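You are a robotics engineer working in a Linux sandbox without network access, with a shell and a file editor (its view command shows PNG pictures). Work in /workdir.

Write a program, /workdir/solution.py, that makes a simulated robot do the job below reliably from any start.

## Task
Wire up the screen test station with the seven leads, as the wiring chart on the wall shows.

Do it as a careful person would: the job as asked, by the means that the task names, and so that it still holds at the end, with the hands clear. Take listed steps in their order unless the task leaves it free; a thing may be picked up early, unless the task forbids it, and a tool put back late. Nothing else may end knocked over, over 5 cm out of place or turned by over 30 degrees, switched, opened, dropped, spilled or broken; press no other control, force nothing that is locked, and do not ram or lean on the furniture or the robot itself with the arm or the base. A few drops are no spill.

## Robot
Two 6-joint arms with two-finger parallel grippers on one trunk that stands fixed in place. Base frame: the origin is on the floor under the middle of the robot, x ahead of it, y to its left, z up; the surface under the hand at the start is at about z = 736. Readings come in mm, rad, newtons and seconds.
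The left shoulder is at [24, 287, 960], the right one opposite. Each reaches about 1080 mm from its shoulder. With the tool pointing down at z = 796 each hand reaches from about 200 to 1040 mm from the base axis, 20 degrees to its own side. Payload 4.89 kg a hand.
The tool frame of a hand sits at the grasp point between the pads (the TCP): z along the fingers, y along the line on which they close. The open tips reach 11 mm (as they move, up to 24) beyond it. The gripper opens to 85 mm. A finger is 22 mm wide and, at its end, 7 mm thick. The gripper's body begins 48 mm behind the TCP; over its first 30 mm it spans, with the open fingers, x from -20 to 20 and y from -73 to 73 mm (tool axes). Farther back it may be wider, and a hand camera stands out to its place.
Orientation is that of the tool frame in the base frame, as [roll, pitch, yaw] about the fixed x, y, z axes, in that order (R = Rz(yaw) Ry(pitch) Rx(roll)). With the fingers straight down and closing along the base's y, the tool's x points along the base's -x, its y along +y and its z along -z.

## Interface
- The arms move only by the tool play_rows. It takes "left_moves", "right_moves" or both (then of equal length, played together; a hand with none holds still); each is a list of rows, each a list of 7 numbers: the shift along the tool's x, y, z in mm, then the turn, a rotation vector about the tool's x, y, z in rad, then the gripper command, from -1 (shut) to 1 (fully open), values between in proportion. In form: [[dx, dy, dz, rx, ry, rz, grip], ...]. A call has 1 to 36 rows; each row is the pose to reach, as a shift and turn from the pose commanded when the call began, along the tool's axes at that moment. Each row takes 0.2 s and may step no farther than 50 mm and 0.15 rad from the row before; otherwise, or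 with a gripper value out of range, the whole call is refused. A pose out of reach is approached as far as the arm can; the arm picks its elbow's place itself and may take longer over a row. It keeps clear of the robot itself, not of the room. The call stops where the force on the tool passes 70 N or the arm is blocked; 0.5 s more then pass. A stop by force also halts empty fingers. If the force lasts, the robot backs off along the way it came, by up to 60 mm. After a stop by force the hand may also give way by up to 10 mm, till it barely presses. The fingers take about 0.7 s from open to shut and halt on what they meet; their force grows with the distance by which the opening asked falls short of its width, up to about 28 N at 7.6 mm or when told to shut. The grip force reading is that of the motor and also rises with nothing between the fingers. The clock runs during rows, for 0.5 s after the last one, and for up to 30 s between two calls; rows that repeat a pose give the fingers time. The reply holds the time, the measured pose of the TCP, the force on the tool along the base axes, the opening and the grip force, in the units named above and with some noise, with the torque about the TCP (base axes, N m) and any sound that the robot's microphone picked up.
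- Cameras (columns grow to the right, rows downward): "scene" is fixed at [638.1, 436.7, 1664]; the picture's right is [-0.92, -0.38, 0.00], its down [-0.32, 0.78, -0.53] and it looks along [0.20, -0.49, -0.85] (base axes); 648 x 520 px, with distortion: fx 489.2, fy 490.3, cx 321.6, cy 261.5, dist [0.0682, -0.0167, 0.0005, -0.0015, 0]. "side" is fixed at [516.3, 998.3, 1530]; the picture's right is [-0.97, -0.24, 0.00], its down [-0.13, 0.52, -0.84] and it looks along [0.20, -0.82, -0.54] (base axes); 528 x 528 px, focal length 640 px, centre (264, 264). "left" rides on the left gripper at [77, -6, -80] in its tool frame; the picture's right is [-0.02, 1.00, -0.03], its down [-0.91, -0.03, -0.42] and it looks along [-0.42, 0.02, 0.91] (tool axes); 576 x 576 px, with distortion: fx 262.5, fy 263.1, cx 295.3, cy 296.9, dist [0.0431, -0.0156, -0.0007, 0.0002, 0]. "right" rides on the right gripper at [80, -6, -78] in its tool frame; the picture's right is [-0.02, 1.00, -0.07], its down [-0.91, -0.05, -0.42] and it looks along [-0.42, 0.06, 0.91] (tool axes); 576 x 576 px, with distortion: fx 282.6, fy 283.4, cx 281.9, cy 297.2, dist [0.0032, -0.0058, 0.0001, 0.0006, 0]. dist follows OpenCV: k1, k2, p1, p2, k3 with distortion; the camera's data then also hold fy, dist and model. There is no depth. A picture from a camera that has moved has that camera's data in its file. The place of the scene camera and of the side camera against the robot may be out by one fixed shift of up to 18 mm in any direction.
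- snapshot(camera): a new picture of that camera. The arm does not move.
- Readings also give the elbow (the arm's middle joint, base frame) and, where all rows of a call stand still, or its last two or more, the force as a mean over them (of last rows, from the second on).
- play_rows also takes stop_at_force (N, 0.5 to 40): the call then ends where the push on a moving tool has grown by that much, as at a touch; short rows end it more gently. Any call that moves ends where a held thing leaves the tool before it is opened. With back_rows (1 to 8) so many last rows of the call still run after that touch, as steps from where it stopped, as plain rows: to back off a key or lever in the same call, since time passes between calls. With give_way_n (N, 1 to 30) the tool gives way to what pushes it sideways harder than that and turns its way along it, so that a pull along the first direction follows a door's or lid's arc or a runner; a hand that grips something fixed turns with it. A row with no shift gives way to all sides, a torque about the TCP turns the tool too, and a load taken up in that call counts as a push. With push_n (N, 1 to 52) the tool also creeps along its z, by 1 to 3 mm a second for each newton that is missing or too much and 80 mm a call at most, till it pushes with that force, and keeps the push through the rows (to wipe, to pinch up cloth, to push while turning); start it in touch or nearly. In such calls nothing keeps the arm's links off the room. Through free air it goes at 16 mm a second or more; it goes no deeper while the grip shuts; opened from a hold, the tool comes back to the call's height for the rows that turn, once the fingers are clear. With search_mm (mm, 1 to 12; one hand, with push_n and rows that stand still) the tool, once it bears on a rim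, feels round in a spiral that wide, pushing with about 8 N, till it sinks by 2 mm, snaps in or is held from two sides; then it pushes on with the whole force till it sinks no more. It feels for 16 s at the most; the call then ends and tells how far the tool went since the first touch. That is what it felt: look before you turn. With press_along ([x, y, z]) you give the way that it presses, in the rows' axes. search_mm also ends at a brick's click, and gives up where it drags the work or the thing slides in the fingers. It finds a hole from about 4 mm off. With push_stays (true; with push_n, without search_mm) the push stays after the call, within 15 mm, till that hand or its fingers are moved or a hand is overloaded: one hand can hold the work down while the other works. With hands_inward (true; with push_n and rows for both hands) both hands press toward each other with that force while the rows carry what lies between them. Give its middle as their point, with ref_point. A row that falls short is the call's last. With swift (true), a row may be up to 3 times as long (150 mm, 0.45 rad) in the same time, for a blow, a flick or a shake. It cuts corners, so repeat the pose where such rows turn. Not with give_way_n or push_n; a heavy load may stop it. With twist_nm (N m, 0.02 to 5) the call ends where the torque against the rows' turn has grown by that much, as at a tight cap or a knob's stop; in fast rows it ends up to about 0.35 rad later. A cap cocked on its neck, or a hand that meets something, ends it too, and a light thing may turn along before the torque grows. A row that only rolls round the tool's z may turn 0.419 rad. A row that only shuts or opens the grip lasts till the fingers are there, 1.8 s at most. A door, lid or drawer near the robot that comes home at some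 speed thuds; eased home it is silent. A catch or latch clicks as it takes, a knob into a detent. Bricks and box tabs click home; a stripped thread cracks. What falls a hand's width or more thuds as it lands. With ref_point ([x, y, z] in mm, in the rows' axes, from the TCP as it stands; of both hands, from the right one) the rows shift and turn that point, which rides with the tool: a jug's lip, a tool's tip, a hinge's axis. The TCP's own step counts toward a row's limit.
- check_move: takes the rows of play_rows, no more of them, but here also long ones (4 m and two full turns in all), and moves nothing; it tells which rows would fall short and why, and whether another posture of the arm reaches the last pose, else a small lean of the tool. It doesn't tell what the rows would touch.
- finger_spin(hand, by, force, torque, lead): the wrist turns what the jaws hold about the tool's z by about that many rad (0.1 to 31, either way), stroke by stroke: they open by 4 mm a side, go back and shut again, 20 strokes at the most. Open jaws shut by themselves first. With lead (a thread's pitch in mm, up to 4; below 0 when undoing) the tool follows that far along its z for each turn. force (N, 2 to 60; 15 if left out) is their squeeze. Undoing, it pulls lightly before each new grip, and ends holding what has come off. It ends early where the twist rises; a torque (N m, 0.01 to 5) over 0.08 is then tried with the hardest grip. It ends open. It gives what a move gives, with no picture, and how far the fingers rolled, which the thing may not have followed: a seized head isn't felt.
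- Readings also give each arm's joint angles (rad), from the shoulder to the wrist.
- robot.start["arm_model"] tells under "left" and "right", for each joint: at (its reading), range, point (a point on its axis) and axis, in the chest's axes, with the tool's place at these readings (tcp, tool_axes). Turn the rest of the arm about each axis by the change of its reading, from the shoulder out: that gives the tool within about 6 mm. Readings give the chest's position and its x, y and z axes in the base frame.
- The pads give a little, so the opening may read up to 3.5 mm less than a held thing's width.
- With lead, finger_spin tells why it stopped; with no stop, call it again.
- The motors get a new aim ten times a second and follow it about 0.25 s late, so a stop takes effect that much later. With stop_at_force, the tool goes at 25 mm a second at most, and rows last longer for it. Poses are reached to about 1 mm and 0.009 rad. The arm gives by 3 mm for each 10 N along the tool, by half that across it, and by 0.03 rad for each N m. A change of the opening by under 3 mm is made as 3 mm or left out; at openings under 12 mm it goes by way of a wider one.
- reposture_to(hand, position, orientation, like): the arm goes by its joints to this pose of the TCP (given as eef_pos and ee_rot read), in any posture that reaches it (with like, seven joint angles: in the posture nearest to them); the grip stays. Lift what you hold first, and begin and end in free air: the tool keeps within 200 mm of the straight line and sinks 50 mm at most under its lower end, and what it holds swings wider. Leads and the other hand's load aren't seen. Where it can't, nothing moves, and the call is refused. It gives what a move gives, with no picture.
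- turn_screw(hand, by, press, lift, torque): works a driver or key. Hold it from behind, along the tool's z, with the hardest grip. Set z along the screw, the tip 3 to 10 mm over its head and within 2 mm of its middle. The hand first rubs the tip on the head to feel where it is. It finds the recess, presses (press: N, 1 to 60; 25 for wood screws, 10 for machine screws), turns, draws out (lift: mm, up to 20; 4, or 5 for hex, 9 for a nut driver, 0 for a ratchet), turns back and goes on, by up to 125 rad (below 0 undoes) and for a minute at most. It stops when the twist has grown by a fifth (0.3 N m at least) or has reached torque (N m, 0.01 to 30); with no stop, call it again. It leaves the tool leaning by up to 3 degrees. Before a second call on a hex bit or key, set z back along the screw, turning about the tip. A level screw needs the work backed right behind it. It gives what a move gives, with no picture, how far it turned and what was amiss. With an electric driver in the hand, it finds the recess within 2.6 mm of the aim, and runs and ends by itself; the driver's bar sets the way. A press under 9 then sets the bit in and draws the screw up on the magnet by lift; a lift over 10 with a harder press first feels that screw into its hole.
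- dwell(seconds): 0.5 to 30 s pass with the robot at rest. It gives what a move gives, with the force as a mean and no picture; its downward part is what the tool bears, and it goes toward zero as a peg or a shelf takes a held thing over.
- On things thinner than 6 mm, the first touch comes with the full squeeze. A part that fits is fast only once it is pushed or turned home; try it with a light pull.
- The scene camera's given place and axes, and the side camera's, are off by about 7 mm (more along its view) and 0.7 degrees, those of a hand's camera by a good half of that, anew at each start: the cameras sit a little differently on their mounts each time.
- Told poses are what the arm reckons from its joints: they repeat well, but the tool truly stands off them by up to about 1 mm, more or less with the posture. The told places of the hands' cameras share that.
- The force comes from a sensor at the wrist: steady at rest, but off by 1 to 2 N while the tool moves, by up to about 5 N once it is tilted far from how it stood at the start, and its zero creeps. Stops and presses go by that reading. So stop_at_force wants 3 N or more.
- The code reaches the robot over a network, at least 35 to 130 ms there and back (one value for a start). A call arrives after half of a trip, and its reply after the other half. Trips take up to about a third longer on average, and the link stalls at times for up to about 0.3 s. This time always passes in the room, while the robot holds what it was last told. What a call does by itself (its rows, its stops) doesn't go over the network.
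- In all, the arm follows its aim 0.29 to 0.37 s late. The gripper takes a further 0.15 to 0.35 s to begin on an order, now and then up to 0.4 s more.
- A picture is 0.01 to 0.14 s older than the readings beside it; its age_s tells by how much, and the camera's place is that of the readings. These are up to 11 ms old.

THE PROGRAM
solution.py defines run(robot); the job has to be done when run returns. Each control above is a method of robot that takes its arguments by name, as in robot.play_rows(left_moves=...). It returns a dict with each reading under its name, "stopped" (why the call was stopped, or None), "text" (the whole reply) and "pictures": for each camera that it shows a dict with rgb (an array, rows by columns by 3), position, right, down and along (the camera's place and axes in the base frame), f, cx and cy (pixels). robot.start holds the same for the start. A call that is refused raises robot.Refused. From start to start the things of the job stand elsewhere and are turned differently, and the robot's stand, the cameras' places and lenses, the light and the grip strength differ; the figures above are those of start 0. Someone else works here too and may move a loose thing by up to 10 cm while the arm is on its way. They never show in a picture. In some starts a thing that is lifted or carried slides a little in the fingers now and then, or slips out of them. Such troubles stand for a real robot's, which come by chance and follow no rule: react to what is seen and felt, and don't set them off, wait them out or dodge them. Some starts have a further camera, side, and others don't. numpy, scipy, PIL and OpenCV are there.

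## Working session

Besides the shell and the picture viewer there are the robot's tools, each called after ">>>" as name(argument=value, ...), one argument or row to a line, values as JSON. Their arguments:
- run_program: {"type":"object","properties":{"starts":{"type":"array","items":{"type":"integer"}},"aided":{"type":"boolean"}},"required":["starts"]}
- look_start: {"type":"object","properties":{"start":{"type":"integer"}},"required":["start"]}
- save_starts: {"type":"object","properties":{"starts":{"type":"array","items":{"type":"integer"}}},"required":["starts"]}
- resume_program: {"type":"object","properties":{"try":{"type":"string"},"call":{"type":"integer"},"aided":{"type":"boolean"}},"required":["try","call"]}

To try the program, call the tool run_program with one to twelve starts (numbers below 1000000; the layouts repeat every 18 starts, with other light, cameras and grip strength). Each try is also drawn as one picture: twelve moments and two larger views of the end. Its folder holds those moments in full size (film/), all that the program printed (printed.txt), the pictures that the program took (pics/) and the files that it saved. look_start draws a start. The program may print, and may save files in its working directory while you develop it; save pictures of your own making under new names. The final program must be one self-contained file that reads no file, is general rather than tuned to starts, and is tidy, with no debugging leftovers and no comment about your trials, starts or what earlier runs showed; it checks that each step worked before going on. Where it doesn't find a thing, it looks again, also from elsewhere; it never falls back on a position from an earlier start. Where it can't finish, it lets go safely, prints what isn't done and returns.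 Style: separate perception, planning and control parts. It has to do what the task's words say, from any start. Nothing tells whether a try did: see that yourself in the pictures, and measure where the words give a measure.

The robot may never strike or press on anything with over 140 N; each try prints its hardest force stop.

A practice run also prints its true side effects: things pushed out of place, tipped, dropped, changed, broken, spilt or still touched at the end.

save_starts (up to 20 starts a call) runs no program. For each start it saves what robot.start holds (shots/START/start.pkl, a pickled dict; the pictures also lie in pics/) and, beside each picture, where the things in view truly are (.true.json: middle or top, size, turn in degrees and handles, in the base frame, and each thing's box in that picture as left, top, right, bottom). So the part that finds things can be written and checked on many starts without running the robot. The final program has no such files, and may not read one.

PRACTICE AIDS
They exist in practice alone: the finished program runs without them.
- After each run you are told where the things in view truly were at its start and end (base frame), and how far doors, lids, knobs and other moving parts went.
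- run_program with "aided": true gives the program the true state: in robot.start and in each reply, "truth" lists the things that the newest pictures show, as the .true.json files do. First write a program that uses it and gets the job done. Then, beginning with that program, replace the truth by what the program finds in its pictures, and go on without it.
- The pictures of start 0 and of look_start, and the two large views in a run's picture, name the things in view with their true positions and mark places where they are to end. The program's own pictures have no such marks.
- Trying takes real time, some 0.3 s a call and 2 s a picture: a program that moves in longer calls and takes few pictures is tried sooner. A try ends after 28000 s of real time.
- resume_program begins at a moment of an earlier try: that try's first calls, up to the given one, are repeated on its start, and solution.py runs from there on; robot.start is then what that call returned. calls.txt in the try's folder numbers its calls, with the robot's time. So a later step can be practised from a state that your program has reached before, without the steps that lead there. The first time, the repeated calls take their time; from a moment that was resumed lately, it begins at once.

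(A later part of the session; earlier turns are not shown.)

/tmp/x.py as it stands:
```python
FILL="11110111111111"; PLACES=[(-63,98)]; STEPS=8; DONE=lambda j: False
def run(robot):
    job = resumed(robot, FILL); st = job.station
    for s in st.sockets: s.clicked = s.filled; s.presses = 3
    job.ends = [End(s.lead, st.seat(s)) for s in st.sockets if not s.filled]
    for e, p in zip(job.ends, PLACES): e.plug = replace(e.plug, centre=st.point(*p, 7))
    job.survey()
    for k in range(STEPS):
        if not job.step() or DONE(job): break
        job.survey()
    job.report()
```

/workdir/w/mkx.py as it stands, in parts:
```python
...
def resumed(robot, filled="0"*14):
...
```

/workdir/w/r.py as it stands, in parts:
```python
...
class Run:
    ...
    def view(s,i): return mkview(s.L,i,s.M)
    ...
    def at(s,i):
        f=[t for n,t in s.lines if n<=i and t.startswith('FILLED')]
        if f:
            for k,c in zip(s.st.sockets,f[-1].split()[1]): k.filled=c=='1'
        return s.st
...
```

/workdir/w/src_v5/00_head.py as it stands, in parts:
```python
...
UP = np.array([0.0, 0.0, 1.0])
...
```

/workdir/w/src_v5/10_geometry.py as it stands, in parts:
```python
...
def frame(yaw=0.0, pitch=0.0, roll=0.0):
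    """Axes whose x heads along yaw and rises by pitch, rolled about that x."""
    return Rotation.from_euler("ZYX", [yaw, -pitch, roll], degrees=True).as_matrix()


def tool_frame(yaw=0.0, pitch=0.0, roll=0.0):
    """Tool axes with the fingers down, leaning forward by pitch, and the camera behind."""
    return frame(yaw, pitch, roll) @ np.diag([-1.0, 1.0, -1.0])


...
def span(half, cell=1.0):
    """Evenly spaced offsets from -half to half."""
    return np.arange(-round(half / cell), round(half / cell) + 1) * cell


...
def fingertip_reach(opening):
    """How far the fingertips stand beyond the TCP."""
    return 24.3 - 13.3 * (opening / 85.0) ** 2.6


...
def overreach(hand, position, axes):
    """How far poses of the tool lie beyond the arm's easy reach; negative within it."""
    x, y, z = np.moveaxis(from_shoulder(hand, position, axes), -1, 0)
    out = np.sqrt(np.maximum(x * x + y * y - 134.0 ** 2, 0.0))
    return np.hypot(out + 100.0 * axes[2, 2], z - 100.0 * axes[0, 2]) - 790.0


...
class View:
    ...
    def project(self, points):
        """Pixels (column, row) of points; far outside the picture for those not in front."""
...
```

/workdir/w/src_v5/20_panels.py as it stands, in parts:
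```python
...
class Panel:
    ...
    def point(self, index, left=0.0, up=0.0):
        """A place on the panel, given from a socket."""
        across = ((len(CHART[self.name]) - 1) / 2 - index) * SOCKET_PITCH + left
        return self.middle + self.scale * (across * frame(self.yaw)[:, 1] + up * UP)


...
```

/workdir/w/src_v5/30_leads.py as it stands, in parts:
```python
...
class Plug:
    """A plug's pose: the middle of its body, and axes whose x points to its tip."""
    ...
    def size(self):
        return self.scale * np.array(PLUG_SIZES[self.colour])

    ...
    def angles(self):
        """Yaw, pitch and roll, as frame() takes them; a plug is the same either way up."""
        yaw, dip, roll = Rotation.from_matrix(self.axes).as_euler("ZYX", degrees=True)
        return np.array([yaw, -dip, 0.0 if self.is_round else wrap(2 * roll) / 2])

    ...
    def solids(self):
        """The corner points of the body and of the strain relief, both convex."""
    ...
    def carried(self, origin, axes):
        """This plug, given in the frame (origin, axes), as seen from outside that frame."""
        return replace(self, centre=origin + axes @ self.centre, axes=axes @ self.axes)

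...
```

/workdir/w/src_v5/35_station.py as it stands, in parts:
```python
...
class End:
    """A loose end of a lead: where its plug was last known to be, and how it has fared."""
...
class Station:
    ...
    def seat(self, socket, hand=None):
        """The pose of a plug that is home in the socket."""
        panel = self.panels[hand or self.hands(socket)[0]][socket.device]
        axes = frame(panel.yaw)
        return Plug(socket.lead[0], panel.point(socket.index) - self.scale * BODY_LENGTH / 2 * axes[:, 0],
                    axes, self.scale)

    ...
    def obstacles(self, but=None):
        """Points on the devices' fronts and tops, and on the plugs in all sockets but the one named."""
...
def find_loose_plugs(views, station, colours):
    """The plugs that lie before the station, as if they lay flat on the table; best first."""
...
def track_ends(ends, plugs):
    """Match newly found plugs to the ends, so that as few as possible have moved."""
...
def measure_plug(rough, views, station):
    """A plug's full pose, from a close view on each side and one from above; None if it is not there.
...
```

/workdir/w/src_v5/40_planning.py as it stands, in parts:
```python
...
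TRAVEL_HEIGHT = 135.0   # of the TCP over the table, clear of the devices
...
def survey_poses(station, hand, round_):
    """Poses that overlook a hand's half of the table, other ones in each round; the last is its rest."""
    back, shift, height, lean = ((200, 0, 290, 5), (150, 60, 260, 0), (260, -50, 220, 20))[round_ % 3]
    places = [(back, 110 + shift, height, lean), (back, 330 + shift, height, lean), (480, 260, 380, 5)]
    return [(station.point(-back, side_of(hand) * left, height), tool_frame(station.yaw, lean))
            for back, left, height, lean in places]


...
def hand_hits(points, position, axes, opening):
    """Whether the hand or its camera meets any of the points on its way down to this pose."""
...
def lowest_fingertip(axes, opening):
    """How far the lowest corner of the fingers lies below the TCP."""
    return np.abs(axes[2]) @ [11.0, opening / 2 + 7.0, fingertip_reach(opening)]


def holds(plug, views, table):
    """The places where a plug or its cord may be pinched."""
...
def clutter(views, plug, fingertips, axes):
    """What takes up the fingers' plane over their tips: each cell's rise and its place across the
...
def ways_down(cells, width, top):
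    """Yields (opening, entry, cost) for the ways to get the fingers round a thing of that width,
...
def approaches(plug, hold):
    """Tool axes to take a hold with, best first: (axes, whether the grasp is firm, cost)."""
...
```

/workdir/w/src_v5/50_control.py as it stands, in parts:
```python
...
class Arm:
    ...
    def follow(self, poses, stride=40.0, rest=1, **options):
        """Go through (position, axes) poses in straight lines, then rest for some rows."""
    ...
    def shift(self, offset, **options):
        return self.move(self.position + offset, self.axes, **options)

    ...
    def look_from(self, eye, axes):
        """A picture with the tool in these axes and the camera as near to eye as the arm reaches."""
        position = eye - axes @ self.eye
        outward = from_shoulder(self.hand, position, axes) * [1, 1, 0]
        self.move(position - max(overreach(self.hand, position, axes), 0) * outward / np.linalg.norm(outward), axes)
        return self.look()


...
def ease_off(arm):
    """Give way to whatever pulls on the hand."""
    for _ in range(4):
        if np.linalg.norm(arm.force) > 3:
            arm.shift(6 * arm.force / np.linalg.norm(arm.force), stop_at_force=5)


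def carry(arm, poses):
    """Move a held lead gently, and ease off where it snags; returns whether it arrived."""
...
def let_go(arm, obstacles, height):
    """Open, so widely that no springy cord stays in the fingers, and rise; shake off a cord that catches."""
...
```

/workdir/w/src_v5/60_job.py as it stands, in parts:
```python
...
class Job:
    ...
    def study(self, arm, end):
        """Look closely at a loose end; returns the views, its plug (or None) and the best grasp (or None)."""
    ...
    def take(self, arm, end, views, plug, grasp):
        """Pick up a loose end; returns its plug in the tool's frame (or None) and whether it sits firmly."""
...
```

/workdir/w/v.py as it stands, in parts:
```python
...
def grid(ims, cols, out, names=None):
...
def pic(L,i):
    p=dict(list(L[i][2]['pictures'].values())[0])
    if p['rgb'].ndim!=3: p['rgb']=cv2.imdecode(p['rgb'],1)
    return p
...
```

View /workdir/w/o.png

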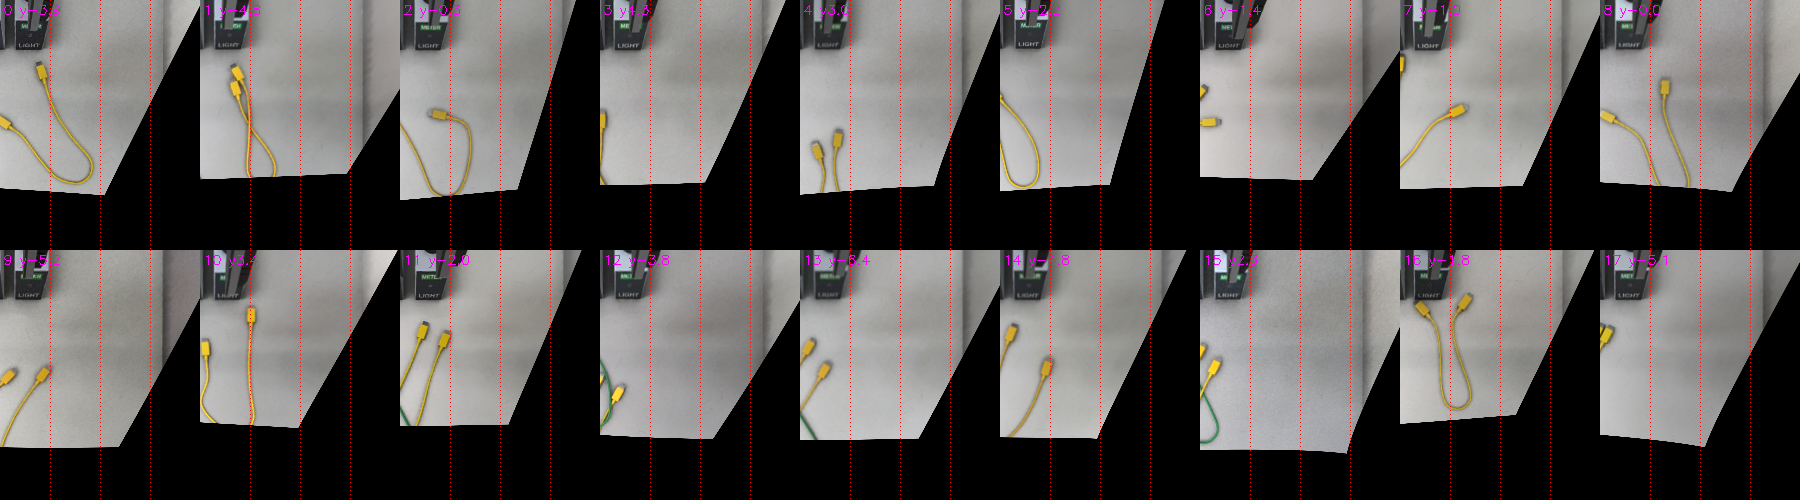

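```bash
cd /workdir/w && cat > s4.py <<'E'
import glob,re,numpy as np
def vec(t): return [np.array(x.split(),float) for x in re.findall(r'\[([-\d. e+]*)\]',t)]
for d in sorted(glob.glob('/workdir/runs/01[3-7]_*')+glob.glob('/workdir/runs/02[0-9]_*')):
    L=[(int(m[1]),m[2]) for l in open(d+'/debug.txt') if (m:=re.match(r'\[(\d+) \d+s\] (.*)',l))]
    for i,(n,t) in enumerate(L):
        if t.startswith('settle') and 7<abs(vec(t)[0][2])<50:
            pl=[x for _,x in L[i-3:i] if x.startswith('plug')]
            j=next((k for k in range(i,len(L)) if 'STEP' in L[k][1]),len(L)); T=[x for _,x in L[i:j]]
            h=[x.split('width')[1] for x in T if x.startswith('held')]
            print(d[-11:],n,t[7:],'|',pl[0].split('hold')[1][:16] if pl else '',h,'IN' if any('snap' in x for x in T) else '',[x.split()[1] for x in T if x[0]=='!'][:3])
E
python3 s4.py
```

```text
015_start11 711 blue dz 6.99 [35.4  9.3 48.9] 0.962 0.89 |  -91.5 False 9.3 [' 2.3/18.6 False']  []
015_start11 1262 blue dz 3.78 [75.8 -1.3 39.2] 0.962 0.86 |  -91.5 False 9.3 [' 2.3/18.6 False']  []
015_start11 1291 blue dz 5.66 [54.6  5.4 45.1] 0.964 0.89 |  -91.5 False 9.3 [' 2.3/18.6 False']  []
015_start11 1354 blue dz 5.59 [65.1  4.2 43.1] 0.964 0.93 |  -10 False 7.6 N [' 20.9/18.6 False']  []
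015_start11 1383 blue dz 5.53 [59.3  4.3 43.9] 0.963 0.92 |  -51.5 False 8.9 [' 2.3/18.6 False']  []
015_start11 1412 blue dz 5.16 [61.2  3.8 41.5] 0.964 0.92 |  -43.5 False 8.9 [' 2.9/18.6 False']  []
015_start11 1444 blue dz 3.94 [63.4 -0.4 38.1] 0.964 0.92 |  -10 False 6.9 N [' 21.2/18.6 False']  []
015_start11 1473 blue dz 5.33 [60.   4.1 42.6] 0.962 0.88 |  -91.5 False 9.3 [' 2.3/18.6 False']  []
015_start11 1502 blue dz 5.76 [86.1  6.  46.1] 0.963 0.94 |  -51.5 False 8.3 [' 2.9/18.6 False']  []
015_start11 1531 blue dz 3.75 [72.4 -0.6 38. ] 0.963 0.92 |  -3 False 6.0 No [' 21.2/18.6 False']  []
015_start11 1560 blue dz 3.73 [51.2 -0.7 38.1] 0.963 0.92 |  -3 False 6.0 No [' 21.2/18.6 False']  []
015_start11 1589 blue dz 3.89 [54.8 -0.6 38.4] 0.962 0.92 |  -3 False 6.0 No [' 21.2/18.6 False']  ['doubts']
015_start11 1630 blue dz 3.79 [52.2 -0.9 38.2] 0.962 0.92 |  -3 False 6.0 No [' 21.2/18.6 False']  []
015_start11 1659 blue dz 3.71 [50.9 -1.  38. ] 0.962 0.92 |  -3 False 6.0 No [' 21.2/18.6 False']  []
015_start11 1688 blue dz 3.91 [51.5 -0.8 38. ] 0.963 0.92 |  -3 False 6.0 No [' 21.2/18.6 False']  []
015_start11 1717 blue dz 4.12 [50.5 -0.6 38.3] 0.962 0.92 |  -3 False 6.0 No [' 21.2/18.6 False']  ['doubts']
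015_start11 1758 blue dz 3.82 [49.9 -1.  38.3] 0.962 0.93 |  -3 False 6.0 No [' 21.2/18.6 False']  ['doubts']
015_start11 1799 blue dz 4.06 [49.7 -1.3 38.4] 0.962 0.94 |  -3 False 6.0 No [' 21.2/18.6 False']  ['doubts']
015_start11 1840 blue dz 3.94 [50.2 -0.8 38.2] 0.962 0.92 |  -3 False 6.0 No [' 21.2/18.6 False']  []
015_start11 1869 blue dz 3.69 [49.9 -1.  38.1] 0.962 0.93 |  -3 False 6.0 No [' 21.2/18.6 False']  ['doubts']
015_start11 1910 blue dz 3.87 [53.6 -0.8 38.4] 0.962 0.92 |  -3 False 6.0 No [' 21.2/18.6 False']  ['doubts']
015_start11 1951 blue dz 3.63 [50.3 -0.8 38.3] 0.962 0.93 |  -3 False 6.0 No [' 21.2/18.6 False']  ['doubts']
015_start11 1992 blue dz 3.58 [48.  -0.9 38. ] 0.962 0.93 |  -3 False 6.0 No [' 21.2/18.6 False']  ['doubts']
015_start11 2033 blue dz 3.72 [50.3 -1.2 38.4] 0.962 0.92 |  -3 False 6.0 No [' 21.2/18.6 False']  ['doubts', 'doubts']
015_start11 2126 blue dz 3.89 [54.3 -0.8 38.1] 0.962 0.93 |  -3 False 6.0 No [' 21.2/18.6 False']  []
015_start11 2155 blue dz 4.09 [53.2 -0.5 38.6] 0.962 0.92 |  -3 False 6.0 No [' 21.2/18.6 False']  []
015_start11 2184 blue dz 3.77 [53.8 -0.5 38.1] 0.962 0.93 |  -3 False 6.0 No [' 21.2/18.6 False']  []
015_start11 2213 blue dz 3.78 [50.2 -0.9 38.3] 0.963 0.92 |  -3 False 6.0 No [' 21.2/18.6 False']  []
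015_start11 2242 blue dz 3.84 [52.7 -0.7 38.2] 0.962 0.93 |  -3 False 6.0 No [' 21.2/18.6 False']  []
015_start11 2271 blue dz 3.87 [52.9 -0.8 38.2] 0.963 0.92 |  -3 False 6.0 No [' 21.2/18.6 False']  []
015_start11 2300 blue dz 3.51 [51.9 -0.9 38.1] 0.963 0.93 |  -3 False 6.0 No [' 21.2/18.6 False']  []
015_start11 2329 blue dz 3.87 [53.4 -0.6 38.1] 0.962 0.93 |  -3 False 6.0 No [' 21.2/18.6 False']  []
015_start11 2358 blue dz 3.67 [53.1 -0.8 38.3] 0.963 0.92 |  -3 False 6.0 No [' 21.2/18.6 False']  []
015_start11 2387 blue dz 4.15 [49.4 -1.1 38.2] 0.962 0.93 |  -3 False 6.0 No [' 21.2/18.6 False']  []
015_start11 2416 blue dz 3.87 [53.5 -0.5 38.1] 0.963 0.92 |  -3 False 6.0 No [' 21.2/18.6 False']  []
015_start11 2445 blue dz 3.99 [49.4 -1.1 38.1] 0.962 0.93 |  -3 False 6.0 No [' 21.2/18.6 False']  []
015_start11 2474 blue dz 3.90 [52.8 -1.1 38.4] 0.962 0.93 |  -3 False 6.0 No [' 21.2/18.6 False']  []
015_start11 2503 blue dz 3.87 [49.2 -0.7 38.3] 0.963 0.93 |  -3 False 6.0 No [' 21.2/18.6 False']  []
015_start11 2532 blue dz 3.84 [51.8 -1.  38.3] 0.962 0.93 |  -3 False 6.0 No [' 21.2/18.6 False']  []
015_start11 2561 blue dz 3.81 [52.7 -1.3 38. ] 0.962 0.93 |  -3 False 6.0 No [' 21.2/18.6 False']  []
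015_start11 2590 blue dz 3.68 [52.1 -1.2 38.1] 0.963 0.93 |  -3 False 6.0 No [' 21.2/18.6 False']  []
015_start11 2619 blue dz 4.01 [52.3 -1.  38.3] 0.962 0.92 |  -3 False 6.0 No [' 21.2/18.6 False']  []
015_start11 2648 blue dz 3.93 [52.4 -1.1 38.1] 0.962 0.92 |  -3 False 6.0 No [' 21.2/18.6 False']  []
015_start11 2677 blue dz 3.82 [52.2 -0.5 38.2] 0.963 0.93 |  -3 False 6.0 No [' 21.2/18.6 False']  []
015_start11 2706 blue dz 3.93 [48.9 -0.9 38.2] 0.963 0.93 |  -3 False 6.0 No [' 21.2/18.6 False']  []
015_start11 2735 blue dz 3.92 [70.1 -0.4 38.5] 0.963 0.92 |  -10 False 6.9 N [' 21.2/18.6 False']  []
015_start11 2764 blue dz 4.52 [62.6  1.4 40.4] 0.964 0.93 |  -51.5 False 8.3 [' 2.9/18.6 False']  []
015_start11 2793 blue dz 3.64 [57.1 -1.4 37.5] 0.963 0.92 |  -51.5 False 8.3 [' 2.9/18.6 False']  []
015_start11 2822 blue dz 3.78 [62.8 -1.4 38. ] 0.963 0.92 |  -10 False 7.6 N [' 21.2/18.6 False']  []
015_start11 2851 blue dz 4.02 [55.2 -0.8 37.9] 0.963 0.93 |  -6.5 False 6.4  [' 21.2/18.6 False']  []
015_start11 2880 blue dz 3.58 [54.  -0.8 37.6] 0.964 0.92 |  -51.5 False 8.3 [' 2.9/18.6 False']  []
015_start11 2909 blue dz 3.30 [95.8 -0.6 37.4] 0.963 0.89 |  -3 False 6.8 [  [' 21.2/18.6 False']  []
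015_start15 939 yellow dz 5.94 [-41.3 -21.9   9.7] 0.973 0.9 |  -3 True 0.0 Non [' 15.1/15.2 True'] IN ['steps']
016_start11 22 blue dz 3.96 [75.7 -1.7 39.4] 0.963 0.91 |  -43.5 False 8.9 [' 2.9/18.6 False']  []
016_start11 54 blue dz 3.58 [62.7 -2.9 32.3] 0.963 0.91 |  -10 False 7.6 N [' 21.2/18.6 False']  []
016_start11 83 blue dz 3.62 [46.5 -2.3 34.4] 0.962 0.94 |  -6.5 True 2.2 N [' 19.7/18.6 True'] IN []
017_start22 1257 blue dz 3.91 [75.3 -0.9 23. ] 0.977 0.81 |  -43.5 False 8.9 [' 2.8/18.9 False']  []
017_start23 506 blue dz 2.60 [ 9.8  5.5 38.6] 0.954 0.59 |  5 False 12.6 No []  ['missed']
017_start23 531 blue dz 2.13 [ 9.5  6.  40.6] 0.954 0.6 |  -10 False 14.2  []  ['missed']
017_start23 556 blue dz 2.28 [ 9.5  6.3 40.4] 0.954 0.58 |  -6.5 False 14.6 []  ['missed']
017_start26 686 blue dz 2.03 [15.8 -2.1 12.7] 0.98 0.81 |  -27.5 False 8.7 []  ['parting', 'missed', 'caught']
017_start28 129 yellow dz 0.98 [ 8.   3.7 -9.9] 0.977 0.81 |  -27.5 False 8.5 [' 6.8/15.2 False']  []
020_start20 363 yellow dz 0.36 [-97.2   2.9  -8.3] 0.963 0.86 |  -3 False 6.0 No [' 15.2/15.0 False']  []
020_start20 456 yellow dz 0.11 [-33.7   1.1 -11.7] 0.968 0.82 |  -10 True 8.7 [  [' 15.2/15.1 True'] IN []
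020_start31 1065 yellow dz 7.78 [-11.7 -26.5  28.5] 0.97 0.9 |  5 False 7.9 [   []  ['missed']
020_start31 1098 yellow dz 6.60 [-23.9 -24.9  13.2] 0.971 0.95 |  -3 True 4.8 [   [' 23.5/15.2 False']  ['rough', 'carry']
020_start31 1135 yellow dz 7.82 [-15.5 -25.6  24. ] 0.971 0.9 |  13 False 11.1 [ [' 15.1/15.1 False']  ['rough', 'caught']
020_start31 2215 yellow dz 2.84 [-59.1  -0.5 -38.9] 0.974 0.91 |  -3 False 6.0 No [' 17.6/15.2 False']  []
020_start31 2244 yellow dz 2.78 [-77.2   0.3 -37.1] 0.974 0.89 |  -3 False 6.0 No [' 17.6/15.2 False']  []
020_start31 2338 yellow dz 1.64 [-92.4   0.7 -14.9] 0.971 0.9 |  -3 False 6.0 No [' 17.1/15.1 False']  []
020_start31 2547 yellow dz 2.46 [ 17.8  -0.1 -38.4] 0.975 0.87 |  -3 False 6.0 No [' 17.1/15.2 False']  []
020_start31 2669 yellow dz 3.18 [ 68.1   1.5 -25.6] 0.976 0.82 |  -6.5 True 2.2 N [' 17.6/15.2 False']  ['rough', 'carry', 'caught']
020_start31 2714 yellow dz 2.06 [ 59.6   1.8 -19.6] 0.976 0.83 |  -6.5 True 2.2 N [' 17.6/15.2 False']  ['rough']
020_start33 992 yellow dz 7.26 [-33.2 -14.8  38.6] 0.976 0.95 |  -6.5 True 2.2 N [' 15.2/15.2 True'] IN []
020_start37 544 yellow dz 1.65 [ 12.3   6.6 -13.6] 0.99 0.76 |  -75.5 False 9.7 [' 3.2/15.4 False']  []
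020_start38 875 yellow dz 1.31 [-41.7   0.4  -9.3] 0.968 0.93 |  -3 True 0.0 Non [' 15.2/15.1 True'] IN ['doubts']
020_start49 400 blue dz 0.94 [-12.7   5.4   9.5] 0.966 0.82 |  -10 True 2.3 [  [' 18.8/18.6 True'] IN []
```

```bash
cd /workdir/w && cat mkx.py x4.py build.py rec.py; cat > t28.py <<'E'
from r import *
R=Run('20/31')
for n,loc in ((2207,(-257,-182,7)),(2236,(-254,-142,7)),(2539,(-313,-170,7)),(2661,(-260,-336,7))):
    st=R.at(n); vs=[R.view(k) for k in [k for k in R.snaps if k>n][:3]]; h='right'
    plug,sh=measure_plug(Plug('yellow',st.point(*loc),np.eye(3)),vs,st)
    for hold in holds(plug,vs,st.table[h]):
        if not hold.roll: continue
        reach, floor = fingertip_reach(hold.width), st.table[h] -0.4
        for axes,firm,cost in approaches(plug,hold):
            headroom = hold.point[2] - floor - lowest_fingertip(axes, hold.width + 7)
            position = hold.point + min(headroom / -axes[2, 2], 7.0 - reach) * axes[:, 2]
            cells = clutter(vs, plug, position + reach * axes[:, 2], axes)
            top = (hold.top + 1.3 - position[2] + lowest_fingertip(axes, hold.width)) / -axes[2, 2]
            print(n,hold.along,round(hold.roll),round(overreach(h,position,axes)),hand_hits(st.obstacles(),position,axes,hold.width+7),'depth',round(headroom/-axes[2,2]+reach,1),[round(w,1) for o,e,w in ways_down(cells,hold.width,top)])
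            break
E
python3 t28.py
```

```text
# usage: mkx.py 10/11 body.py  -> solution.py that resumes with the measured station
import sys,re,subprocess
a,b=sys.argv[1].split('/'); d=f'/workdir/runs/{int(a):03d}_start{b}'
T=open(d+'/debug.txt').read()
ex=re.search(r'EXACT (.*)',T)[1]; tab={m[0]:float(m[1]) for m in re.findall(r'table (\w+) ([\d.]+)',T)}
pre=f'''
def resumed(robot, filled="0"*14):
    job = Job(robot); M, P = {ex}
    print("EXACT", (M, P))
    for h in HANDS: job.arms[h].mount[:] = M[h]; job.arms[h].opening = 0.0 if robot.start[h+"_gripper_force"] > 5 else job.arms[h].width
    job.station = Station({{h: {{n: Panel(n, np.array(m), y, k) for n, (m, y, k) in p.items()}} for h, p in P.items()}})
    job.station.table.update({tab})
    for h in HANDS: print("table", h, job.station.table[h])
    for s, c in zip(job.station.sockets, filled): s.filled = c == "1"
    return job
'''
open('/tmp/pre.py','w').write(pre)
subprocess.run(['python3','/workdir/w/build.py','dev','/tmp/pre.py',sys.argv[2]],check=True)
def run(robot):
    job = resumed(robot, FILL); st = job.station
    for s in st.sockets: s.clicked = s.filled; s.presses = 3
    job.ends = [End(s.lead, st.seat(s)) for s in st.sockets if not s.filled]
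    for e, p in zip(job.ends, PLACES): e.plug = replace(e.plug, centre=st.point(*p, 7))
    job.survey()
    for k in range(STEPS):
        if not job.step() or DONE(job): break
        job.survey()
    job.report()
import glob,sys,re
src=''.join(open(f).read() for f in sorted(glob.glob('/workdir/src/*.py')))
mode=sys.argv[1] if len(sys.argv)>1 else 'lib'
if mode=='final':
    src=''.join(l for l in src.splitlines(True) if not l.rstrip().endswith('#D'))
    open('/workdir/solution.py','w').write(src)
else:
    open('/workdir/w/sol.py','w').write(src)
    if mode=='dev':
        open('/workdir/solution.py','w').write(src+''.join(open(f).read() for f in sys.argv[2:])+open('/workdir/w/rec.py').read())


class _Rec:
    def __init__(s, robot):
        s._r = robot; s.start = robot.start; s.Refused = robot.Refused; s.n = 0
        s.f = open('log.pkl', 'wb'); s._save('start', {}, robot.start); s.t = 0.
    def _save(s, name, kw, r):
        import pickle
        r = dict(r); r['pictures'] = {c: dict(p, rgb=cv2.imencode('.png', np.asarray(p['rgb']), [cv2.IMWRITE_PNG_COMPRESSION, 1])[1]) for c, p in r.get('pictures', {}).items() if name != 'start'}
        pickle.dump((name, kw, r), s.f); s.f.flush()
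    def __getattr__(s, name):
        def call(**kw):
            r = getattr(s._r, name)(**kw); s.n += 1; s._save(name, kw, r); s.t = r.get('time', s.t); return r
        return call
_run = run
def run(robot):
    import builtins, time
    t0 = time.time()
    rec = _Rec(robot); out = open('debug.txt', 'w')
    def pr(*a):
        builtins.print(f'[{rec.n} {rec.t:.0f}s]', *a, file=out, flush=True)
        if str(a[0]).startswith(('! steps', 'Not done', 'All ', 'Stopped')): builtins.print(f'[{rec.n}]', *a)
    globals()['print'] = pr
    np.set_printoptions(precision=1, suppress=True, linewidth=200, legacy='1.25')
    _run(rec)
    builtins.print('real', round(time.time() - t0), 'cpu', round(time.process_time()))
guess 3 [(8.2, -38, 0.92), (8.2, -38, 0.92), (8.2, 44, 0.66), (8.4, -51, 0.82), (8.1, 44, 0.65)]
2207 -6.5 -23 -285 False depth -0.2 [10.2, 1.1, 9.4, 1.8]
2207 -10 -23 -285 False depth -0.2 [23.4, 1.1, 21.1, 1.8]
guess 3 [(8.3, -36, 0.9), (8.3, -36, 0.89), (8.0, 37, 0.67), (8.4, -37, 0.88), (8.4, 59, 0.64)]
2236 -6.5 -22 -257 False depth 0.1 [22.6, 2.6, 21.1, 4.0]
2236 -10 -22 -256 False depth 0.1 [24.8, 1.9, 24.0, 3.2]
guess 3 [(7.8, 3, 0.72), (8.0, -36, 0.85), (7.8, 5, 0.72), (8.3, -46, 0.85), (8.7, 63, 0.48)]
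2539 -6.5 -22 -434 False depth -0.1 [44.5, 0.8, 37.2, 1.4]
2539 -10 -22 -437 False depth -0.0 [46.7, 0.8, 40.8, 1.4]
guess 3 [(8.9, -1, 0.76), (8.7, -20, 0.79), (8.9, 0, 0.76), (8.8, -53, 0.78), (9.1, 74, 0.34)]
2661 -6.5 -12 -526 False depth 3.4 [0.0, 0.8, 0.6, 1.4]
2661 -10 -12 -527 False depth 3.4 [0.0, 0.8, 0.6, 1.4]
```

```bash
cd /workdir/w && cat > t28.py <<'E'
from r import *
sol.print=lambda *a:0
R=Run('20/31'); out=[]
for n,loc in ((2207,(-257,-182,7)),(2539,(-313,-170,7)),(2661,(-260,-336,7)),(2706,(-242,-368,7))):
    st=R.at(n); vs=[R.view(k) for k in [k for k in R.snaps if k>n][:3]]; h='right'
    plug,sh=measure_plug(Plug('yellow',st.point(*loc),np.eye(3)),vs,st)
    hold=[x for x in holds(plug,vs,st.table[h]) if x.roll][0]
    reach, floor = fingertip_reach(hold.width), st.table[h] -0.4
    axes=next(approaches(plug,hold))[0]
    headroom = hold.point[2] - floor - lowest_fingertip(axes, hold.width + 7)
    position = hold.point + min(headroom / -axes[2, 2], 7.0 - reach) * axes[:, 2]
    tips=position + reach * axes[:, 2]
    rises,ys,anything,foreign = clutter(vs, plug, tips, axes)
    I=np.argwhere(anything); P=tips-rises[I[:,0],None]*axes[:,2]+span(11,2.2)[I[:,1],None]*axes[:,0]+ys[I[:,2],None]*axes[:,1]
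    m=np.abs(ys[I[:,2]])>10
    print(n,m.sum(),foreign.sum(),(rises[I[m,0]].min(),rises[I[m,0]].max(),ys[I[m,2]].min(),ys[I[m,2]].max()) if m.any() else '')
    for w in vs:
        c=w.project(plug.centre).astype(int); im=cv2.resize(np.clip(w.rgb[c[1]-50:c[1]+50,c[0]-50:c[0]+50]*190,0,255).astype(np.uint8),None,fx=3,fy=3,interpolation=cv2.INTER_CUBIC)
        for q in w.project(P[m][::3]): cv2.circle(im,tuple(((q-c+50.5)*3).astype(int)),0,(255,0,255))
        for s in plug.solids(): cv2.polylines(im,[cv2.convexHull(((w.project(s)-c+50.5)*3).astype(np.int32))],True,(0,0,255))
        out.append(im[::-1,::-1])
grid(out,6,'/workdir/w/o.png',range(12))
E
python3 t28.py
```

```text
2207 401 0 (2.0, 48.0, -19.0, 48.0)
2539 348 0 (20.0, 48.0, 12.0, 25.0)
2661 151 0 (22.0, 48.0, 23.0, 29.0)Traceback (most recent call last):
  File "/workdir/w/t28.py", line 7, in <module>
    hold=[x for x in holds(plug,vs,st.table[h]) if x.roll][0]
         ~~~~~~~~~~~~~~~~~~~~~~~~~~~~~~~~~~~~~~~~~~~~~~~~~^^^
IndexError: list index out of range
```

View /workdir/w/o.png

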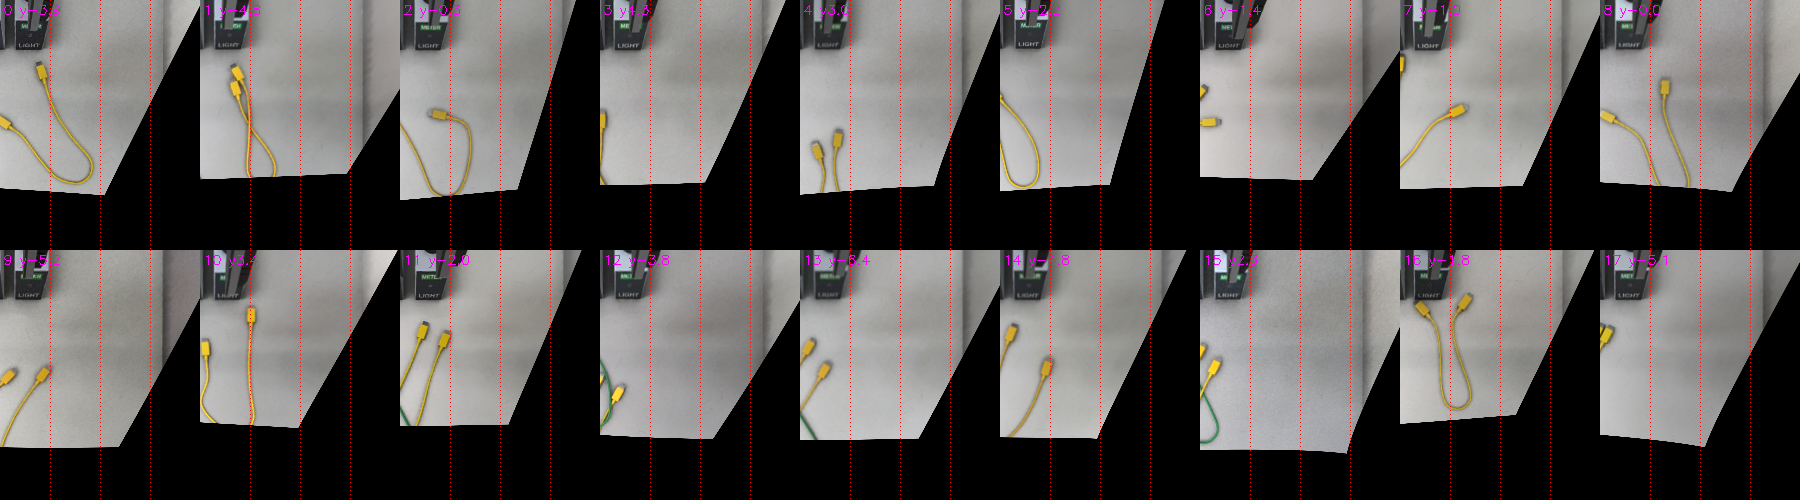

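```bash
cd /workdir/w && python3 r.py i 2209 2211 2213 2541 2543 2545
```

```text
Traceback (most recent call last):
  File "/workdir/w/r.py", line 38, in <module>
    R=Run(sys.argv[2])
  File "/workdir/w/r.py", line 8, in __init__
    if not d.startswith('runs'): a,b=d.split('/'); d=f'/workdir/runs/{int(a):03d}_start{b}'
                                 ^^^
ValueError: not enough values to unpack (expected 2, got 1)
```

View /workdir/w/o.png

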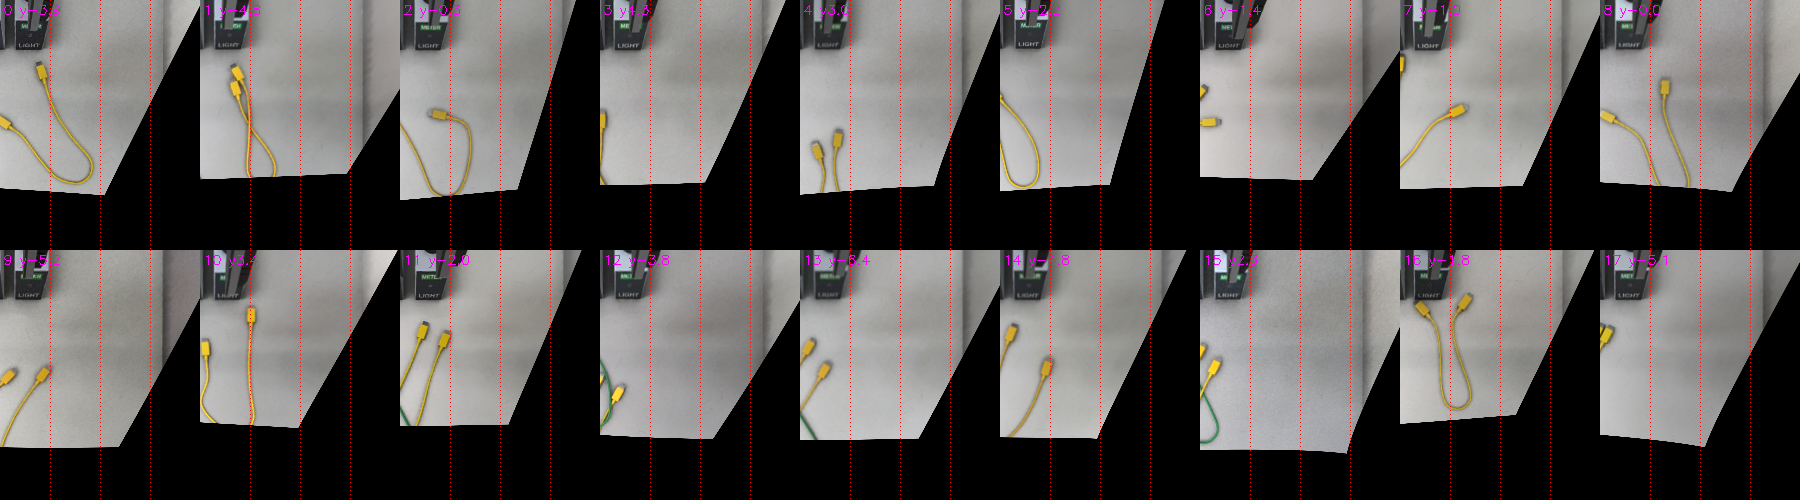

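```bash
cd /workdir/w && python3 r.py i 20/31 2209 2211 2213 2541 2543 2545 && python3 -c "
import cv2; i=cv2.imread('o.png'); cv2.imwrite('o.png',cv2.resize(i,None,fx=.8,fy=.8,interpolation=cv2.INTER_AREA))" && echo ok
```

```text
ok
```

View /workdir/w/o.png

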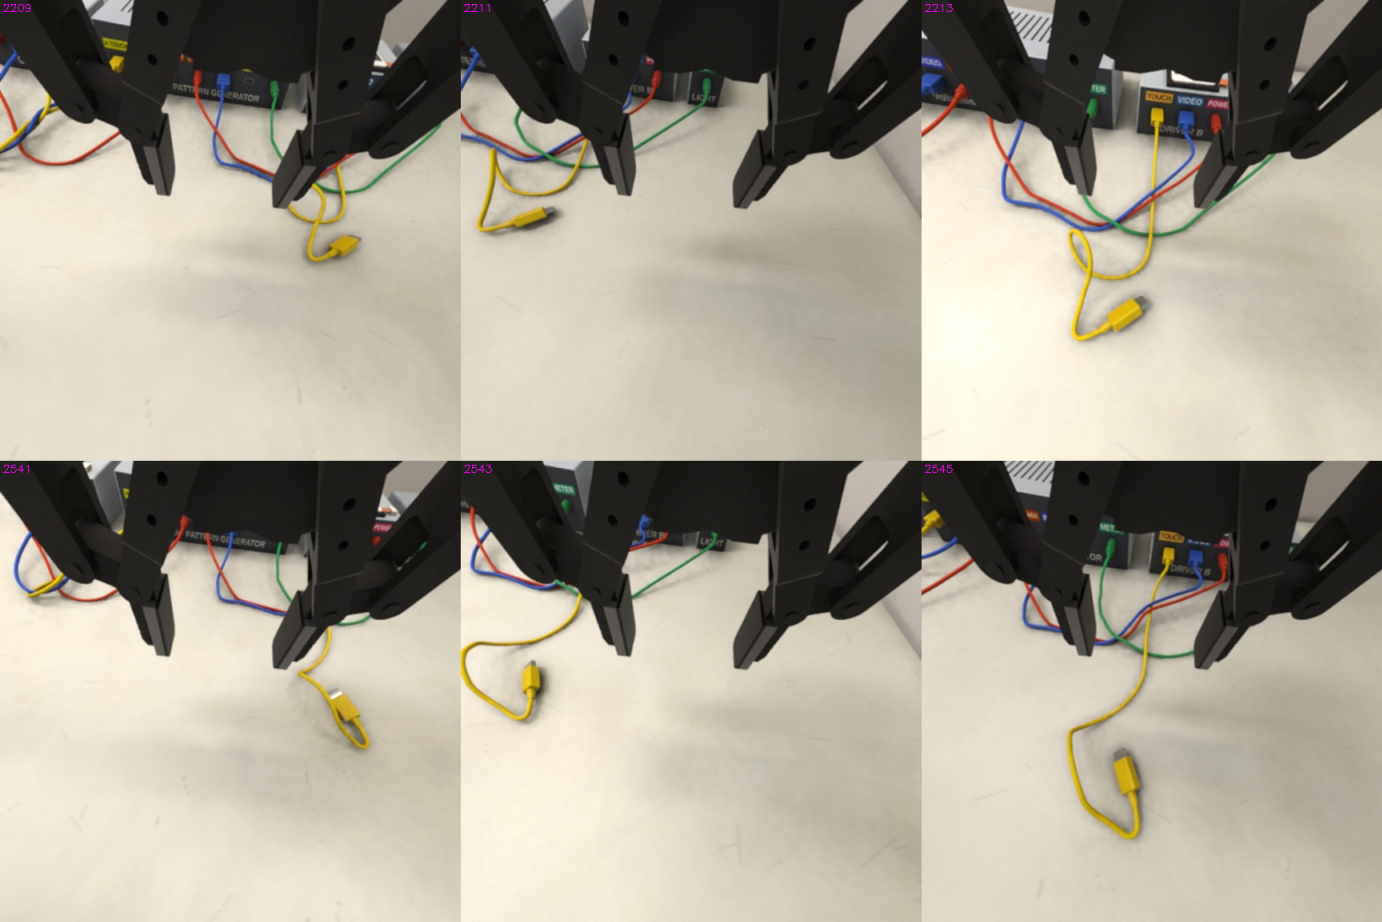

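```bash
cd /workdir/w && grep "^\[1262 " ../runs/020_start31/debug.txt | cut -c1-150; cat > x5.py <<'E'
def grab(job, arm, end):
    views, plug, grasp = job.study(arm, end)
    held, firm = job.take(arm, end, views, plug, grasp)
    return held, plug
def drop(job, arm, end, held):
    st = job.station
    z = st.table[arm.hand] + lowest_fingertip(arm.axes, held.size[0] + 7) + 1.5
    arm.shift((z - arm.position[2]) * UP, stride=5, stop_at_force=4)
    end.plug = held.carried(arm.position, arm.axes)
    let_go(arm, st.obstacles(), st.origin[2] + TRAVEL_HEIGHT)
    views = [arm.look_from(*pose) for pose in survey_poses(st, arm.hand, 2)]
    track_ends([end], find_loose_plugs(views, st, ["yellow"]))
def twist(job, arm, end, angle):
    held, plug = grab(job, arm, end); st = job.station
    yaw = plug.angles[0]
    def pose(roll, h):
        axes = frame(yaw, 0, roll) @ tool_frame(0, 4 - plug.angles[1])
        return np.append(plug.centre[:2], st.origin[2] + h) - axes @ held.centre, axes
    s = np.sign(angle)
    print("! carry", carry(arm, [pose(0, 40), pose(40 * s, 50), pose(angle, 125)]), arm.force)
    arm.robot.snapshot(camera="scene")
    print("! carry", carry(arm, [pose(40 * s, 50)]))
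    drop(job, arm, end, held)
def pull(job, arm, end, heading, way, length):
    held, plug = grab(job, arm, end); st = job.station
    anchor = st.seat(st.sockets[10]).centre
    axes = tool_frame(heading, 4 - plug.angles[1])
    def pose(r): return np.append((anchor + r * frame(way)[:, 0])[:2], st.origin[2] + 25) - axes @ held.centre, axes
    arm.follow([(arm.position + 15 * UP, arm.axes), pose(300), pose(length)], stride=10, stop_at_force=3)
    print("! pulled", np.linalg.norm(held.carried(arm.position, arm.axes).centre - anchor), arm.force)
    arm.robot.snapshot(camera="scene")
    ease_off(arm)
    drop(job, arm, end, held)
def run(robot):
    job = resumed(robot, "11111111011111"); st = job.station; arm = job.arms["right"]
    end = End(("yellow", "B"), replace(st.seat(st.sockets[8]), centre=st.point(-210, -130, 7)), True)
    job.ends = [end]
    VARIANT
    job.study(arm, end)
E
sed 's/VARIANT/twist(job, arm, end, 90); twist(job, arm, end, -90)/' x5.py > /tmp/x.py && python3 mkx.py 20/31 /tmp/x.py && echo built
```

```text
[1262 1978s] FILLED 11111111011111
[1262 1978s] survey 1 yB(-209,-130,59|77) extra []
[1262 1978s] order ['yB'] []
[1262 1978s] STEP ('yellow', 'B') [-209.7 -130.7    7. ] -> pattern generator right
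built
```

>>> resume_program(
  try="020_start31",
  call=1262,
)

```text
start 31: the program ran to its end; ended at 2088 s after 59 calls; force stops 0; side effects: none; picture: runs/021_start31/film.png
truly, at the start (base frame, mm): blue video lead middle [636.0, 187.0, 743.0]; blue plug middle [725.0, 255.0, 746.0], turned -88.0 degrees; blue plug middle [760.0, 229.0, 746.0], turned -59.0 degrees; red power lead middle [624.0, 69.0, 744.0]; red plug middle [742.0, 108.0, 746.0], turned -81.0 degrees; red plug middle [747.0, 64.0, 746.0], turned -83.0 degrees; yellow touch lead middle [596.0, 42.0, 744.0]; yellow plug middle [721.0, 22.0, 746.0], turned -110.0 degrees; yellow plug middle [698.0, -28.0, 745.0], turned -109.0 degrees; blue video lead middle [637.0, -69.0, 743.0]; blue plug middle [754.0, -140.0, 746.0], turned -131.0 degrees; blue plug middle [715.0, -132.0, 746.0], turned -104.0 degrees; red power lead middle [582.0, -148.0, 743.0]; red plug middle [704.0, -170.0, 746.0], turned -111.0 degrees; red plug middle [688.0, -213.0, 746.0], turned -111.0 degrees; green meter lead middle [497.0, -321.0, 745.0]
truly, at the end (base frame, mm): blue video lead middle [709.0, 135.0, 762.0]; blue plug middle [815.0, 177.0, 778.0], turned -96.0 degrees; blue plug middle [797.0, 15.0, 778.0], turned -97.0 degrees; red power lead middle [701.0, 103.0, 758.0]; red plug middle [820.0, 216.0, 778.0], turned -96.0 degrees; red plug middle [793.0, -23.0, 778.0], turned -97.0 degrees; yellow touch lead middle [700.0, 125.0, 762.0]; yellow plug middle [811.0, 137.0, 779.0], turned -96.0 degrees; yellow plug middle [801.0, 54.0, 778.0], turned -97.0 degrees; blue video lead middle [672.0, -178.0, 758.0]; blue plug middle [784.0, -100.0, 778.0], turned -97.0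 degrees; blue plug middle [761.0, -299.0, 778.0], turned -99.0 degrees; red power lead middle [674.0, -190.0, 759.0]; red plug middle [788.0, -63.0, 778.0], turned -94.0 degrees; red plug middle [757.0, -339.0, 778.0], turned -98.0 degrees; green meter lead middle [662.0, -264.0, 758.0]
real 114 cpu 10
```

```bash
cd /workdir/w && grep "plug \|!\|held" ../runs/021_start31/debug.txt | cut -c1-130; cat > c3.py <<'E'
from r import *
R=Run(sys.argv[1]); out=[];names=[]
P=[n for n,t in R.lines if t.startswith('plug')]
for k in R.snaps:
    if R.L[k][1]['camera']=='scene':
        out.append(cv2.resize(pic(R.L,k)['rgb'][80:400,180:500],(400,400),interpolation=cv2.INTER_CUBIC)); names.append(k)
    elif k in P or k+2 in P:
        out.append(cv2.resize(pic(R.L,k)['rgb'][::-1,::-1],(400,400),interpolation=cv2.INTER_AREA)); names.append(k)
grid(out,4,'/workdir/w/o.png',names)
E
python3 c3.py 21/31
```

```text
[8 1986s] plug [-210.5 -130.5   14.5] [ 63.7 -26.4 -85.2] 0.93 hold -3 False 6.7 None
[12 1996s] held [-2.2  0.2 18.9] width 9.5/15.2 False
[13 2002s] ! carry True [ 0.5 -2.3  2.4]
[15 2005s] ! carry True
[32 2035s] plug [-204.7 -126.4   14.4] [ 61.7 -25.6 -77. ] 0.92 hold -3 False 6.8 [  0.   20.  -20.5]
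[39 2050s] held [-2.7 -0.3 18.2] width 9.5/15.2 False
[40 2056s] ! carry stopped row 17 (right hand): the arm was blocked (forearm on someth [-1.5  1.1 -1.4] 9.5
[40 2056s] ! carry False [-1.5  1.1 -1.4]
[42 2059s] ! carry True
[59 2088s] plug [-197.7 -133.3   13.9] [ 66.5 -22.5  87. ] 0.92 hold -3 False 6.8 [  0.   20.  -19.8]
```

View /workdir/w/o.png

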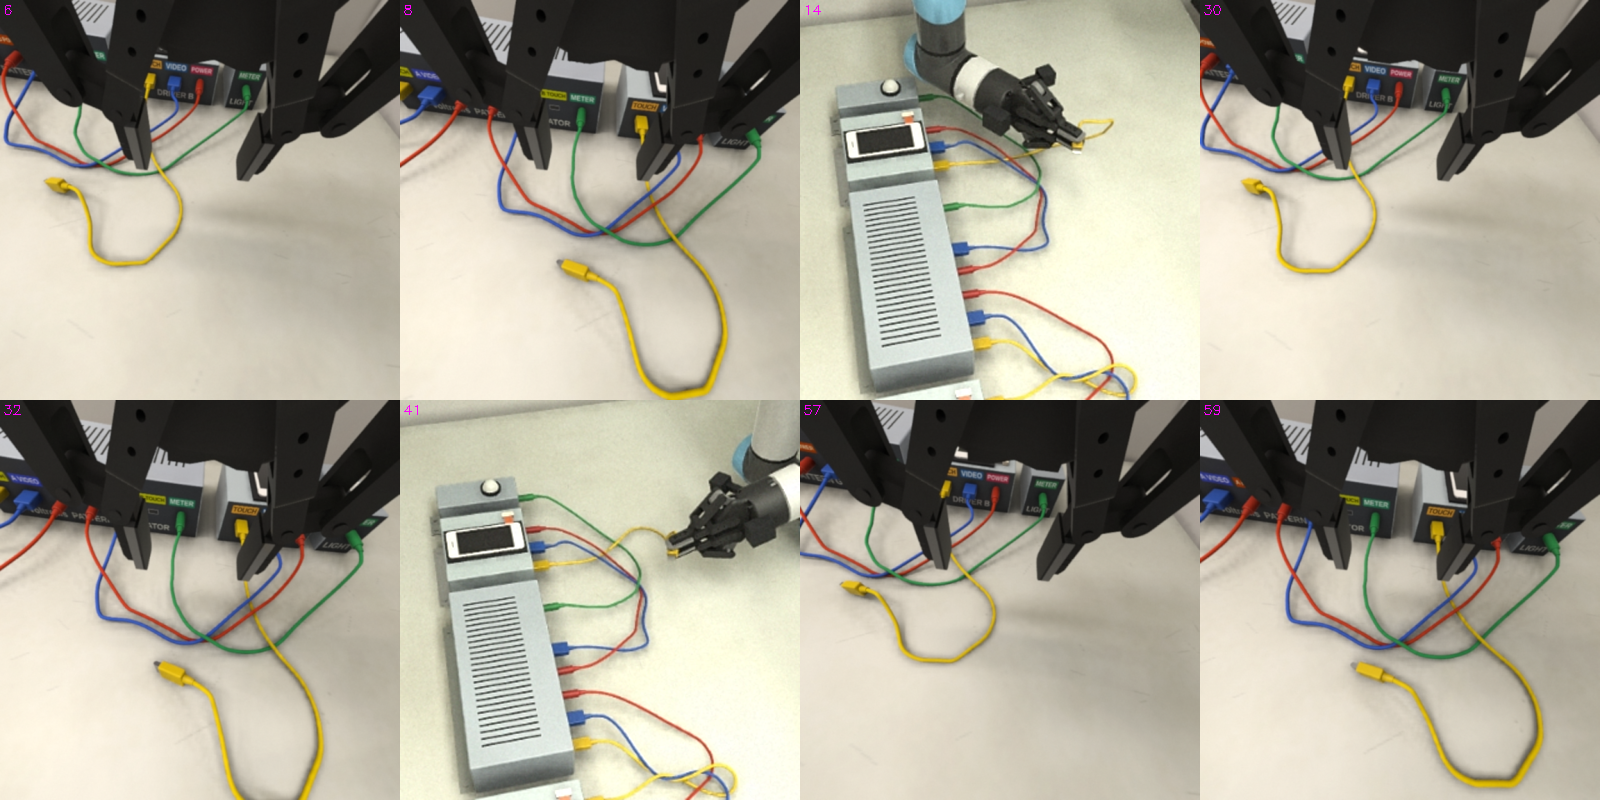

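```bash
cd /workdir/w && sed 's/VARIANT/pull(job, arm, end, 115, 150, 520)/' x5.py > /tmp/x.py && python3 mkx.py 20/31 /tmp/x.py && echo built
```

```text
built
```

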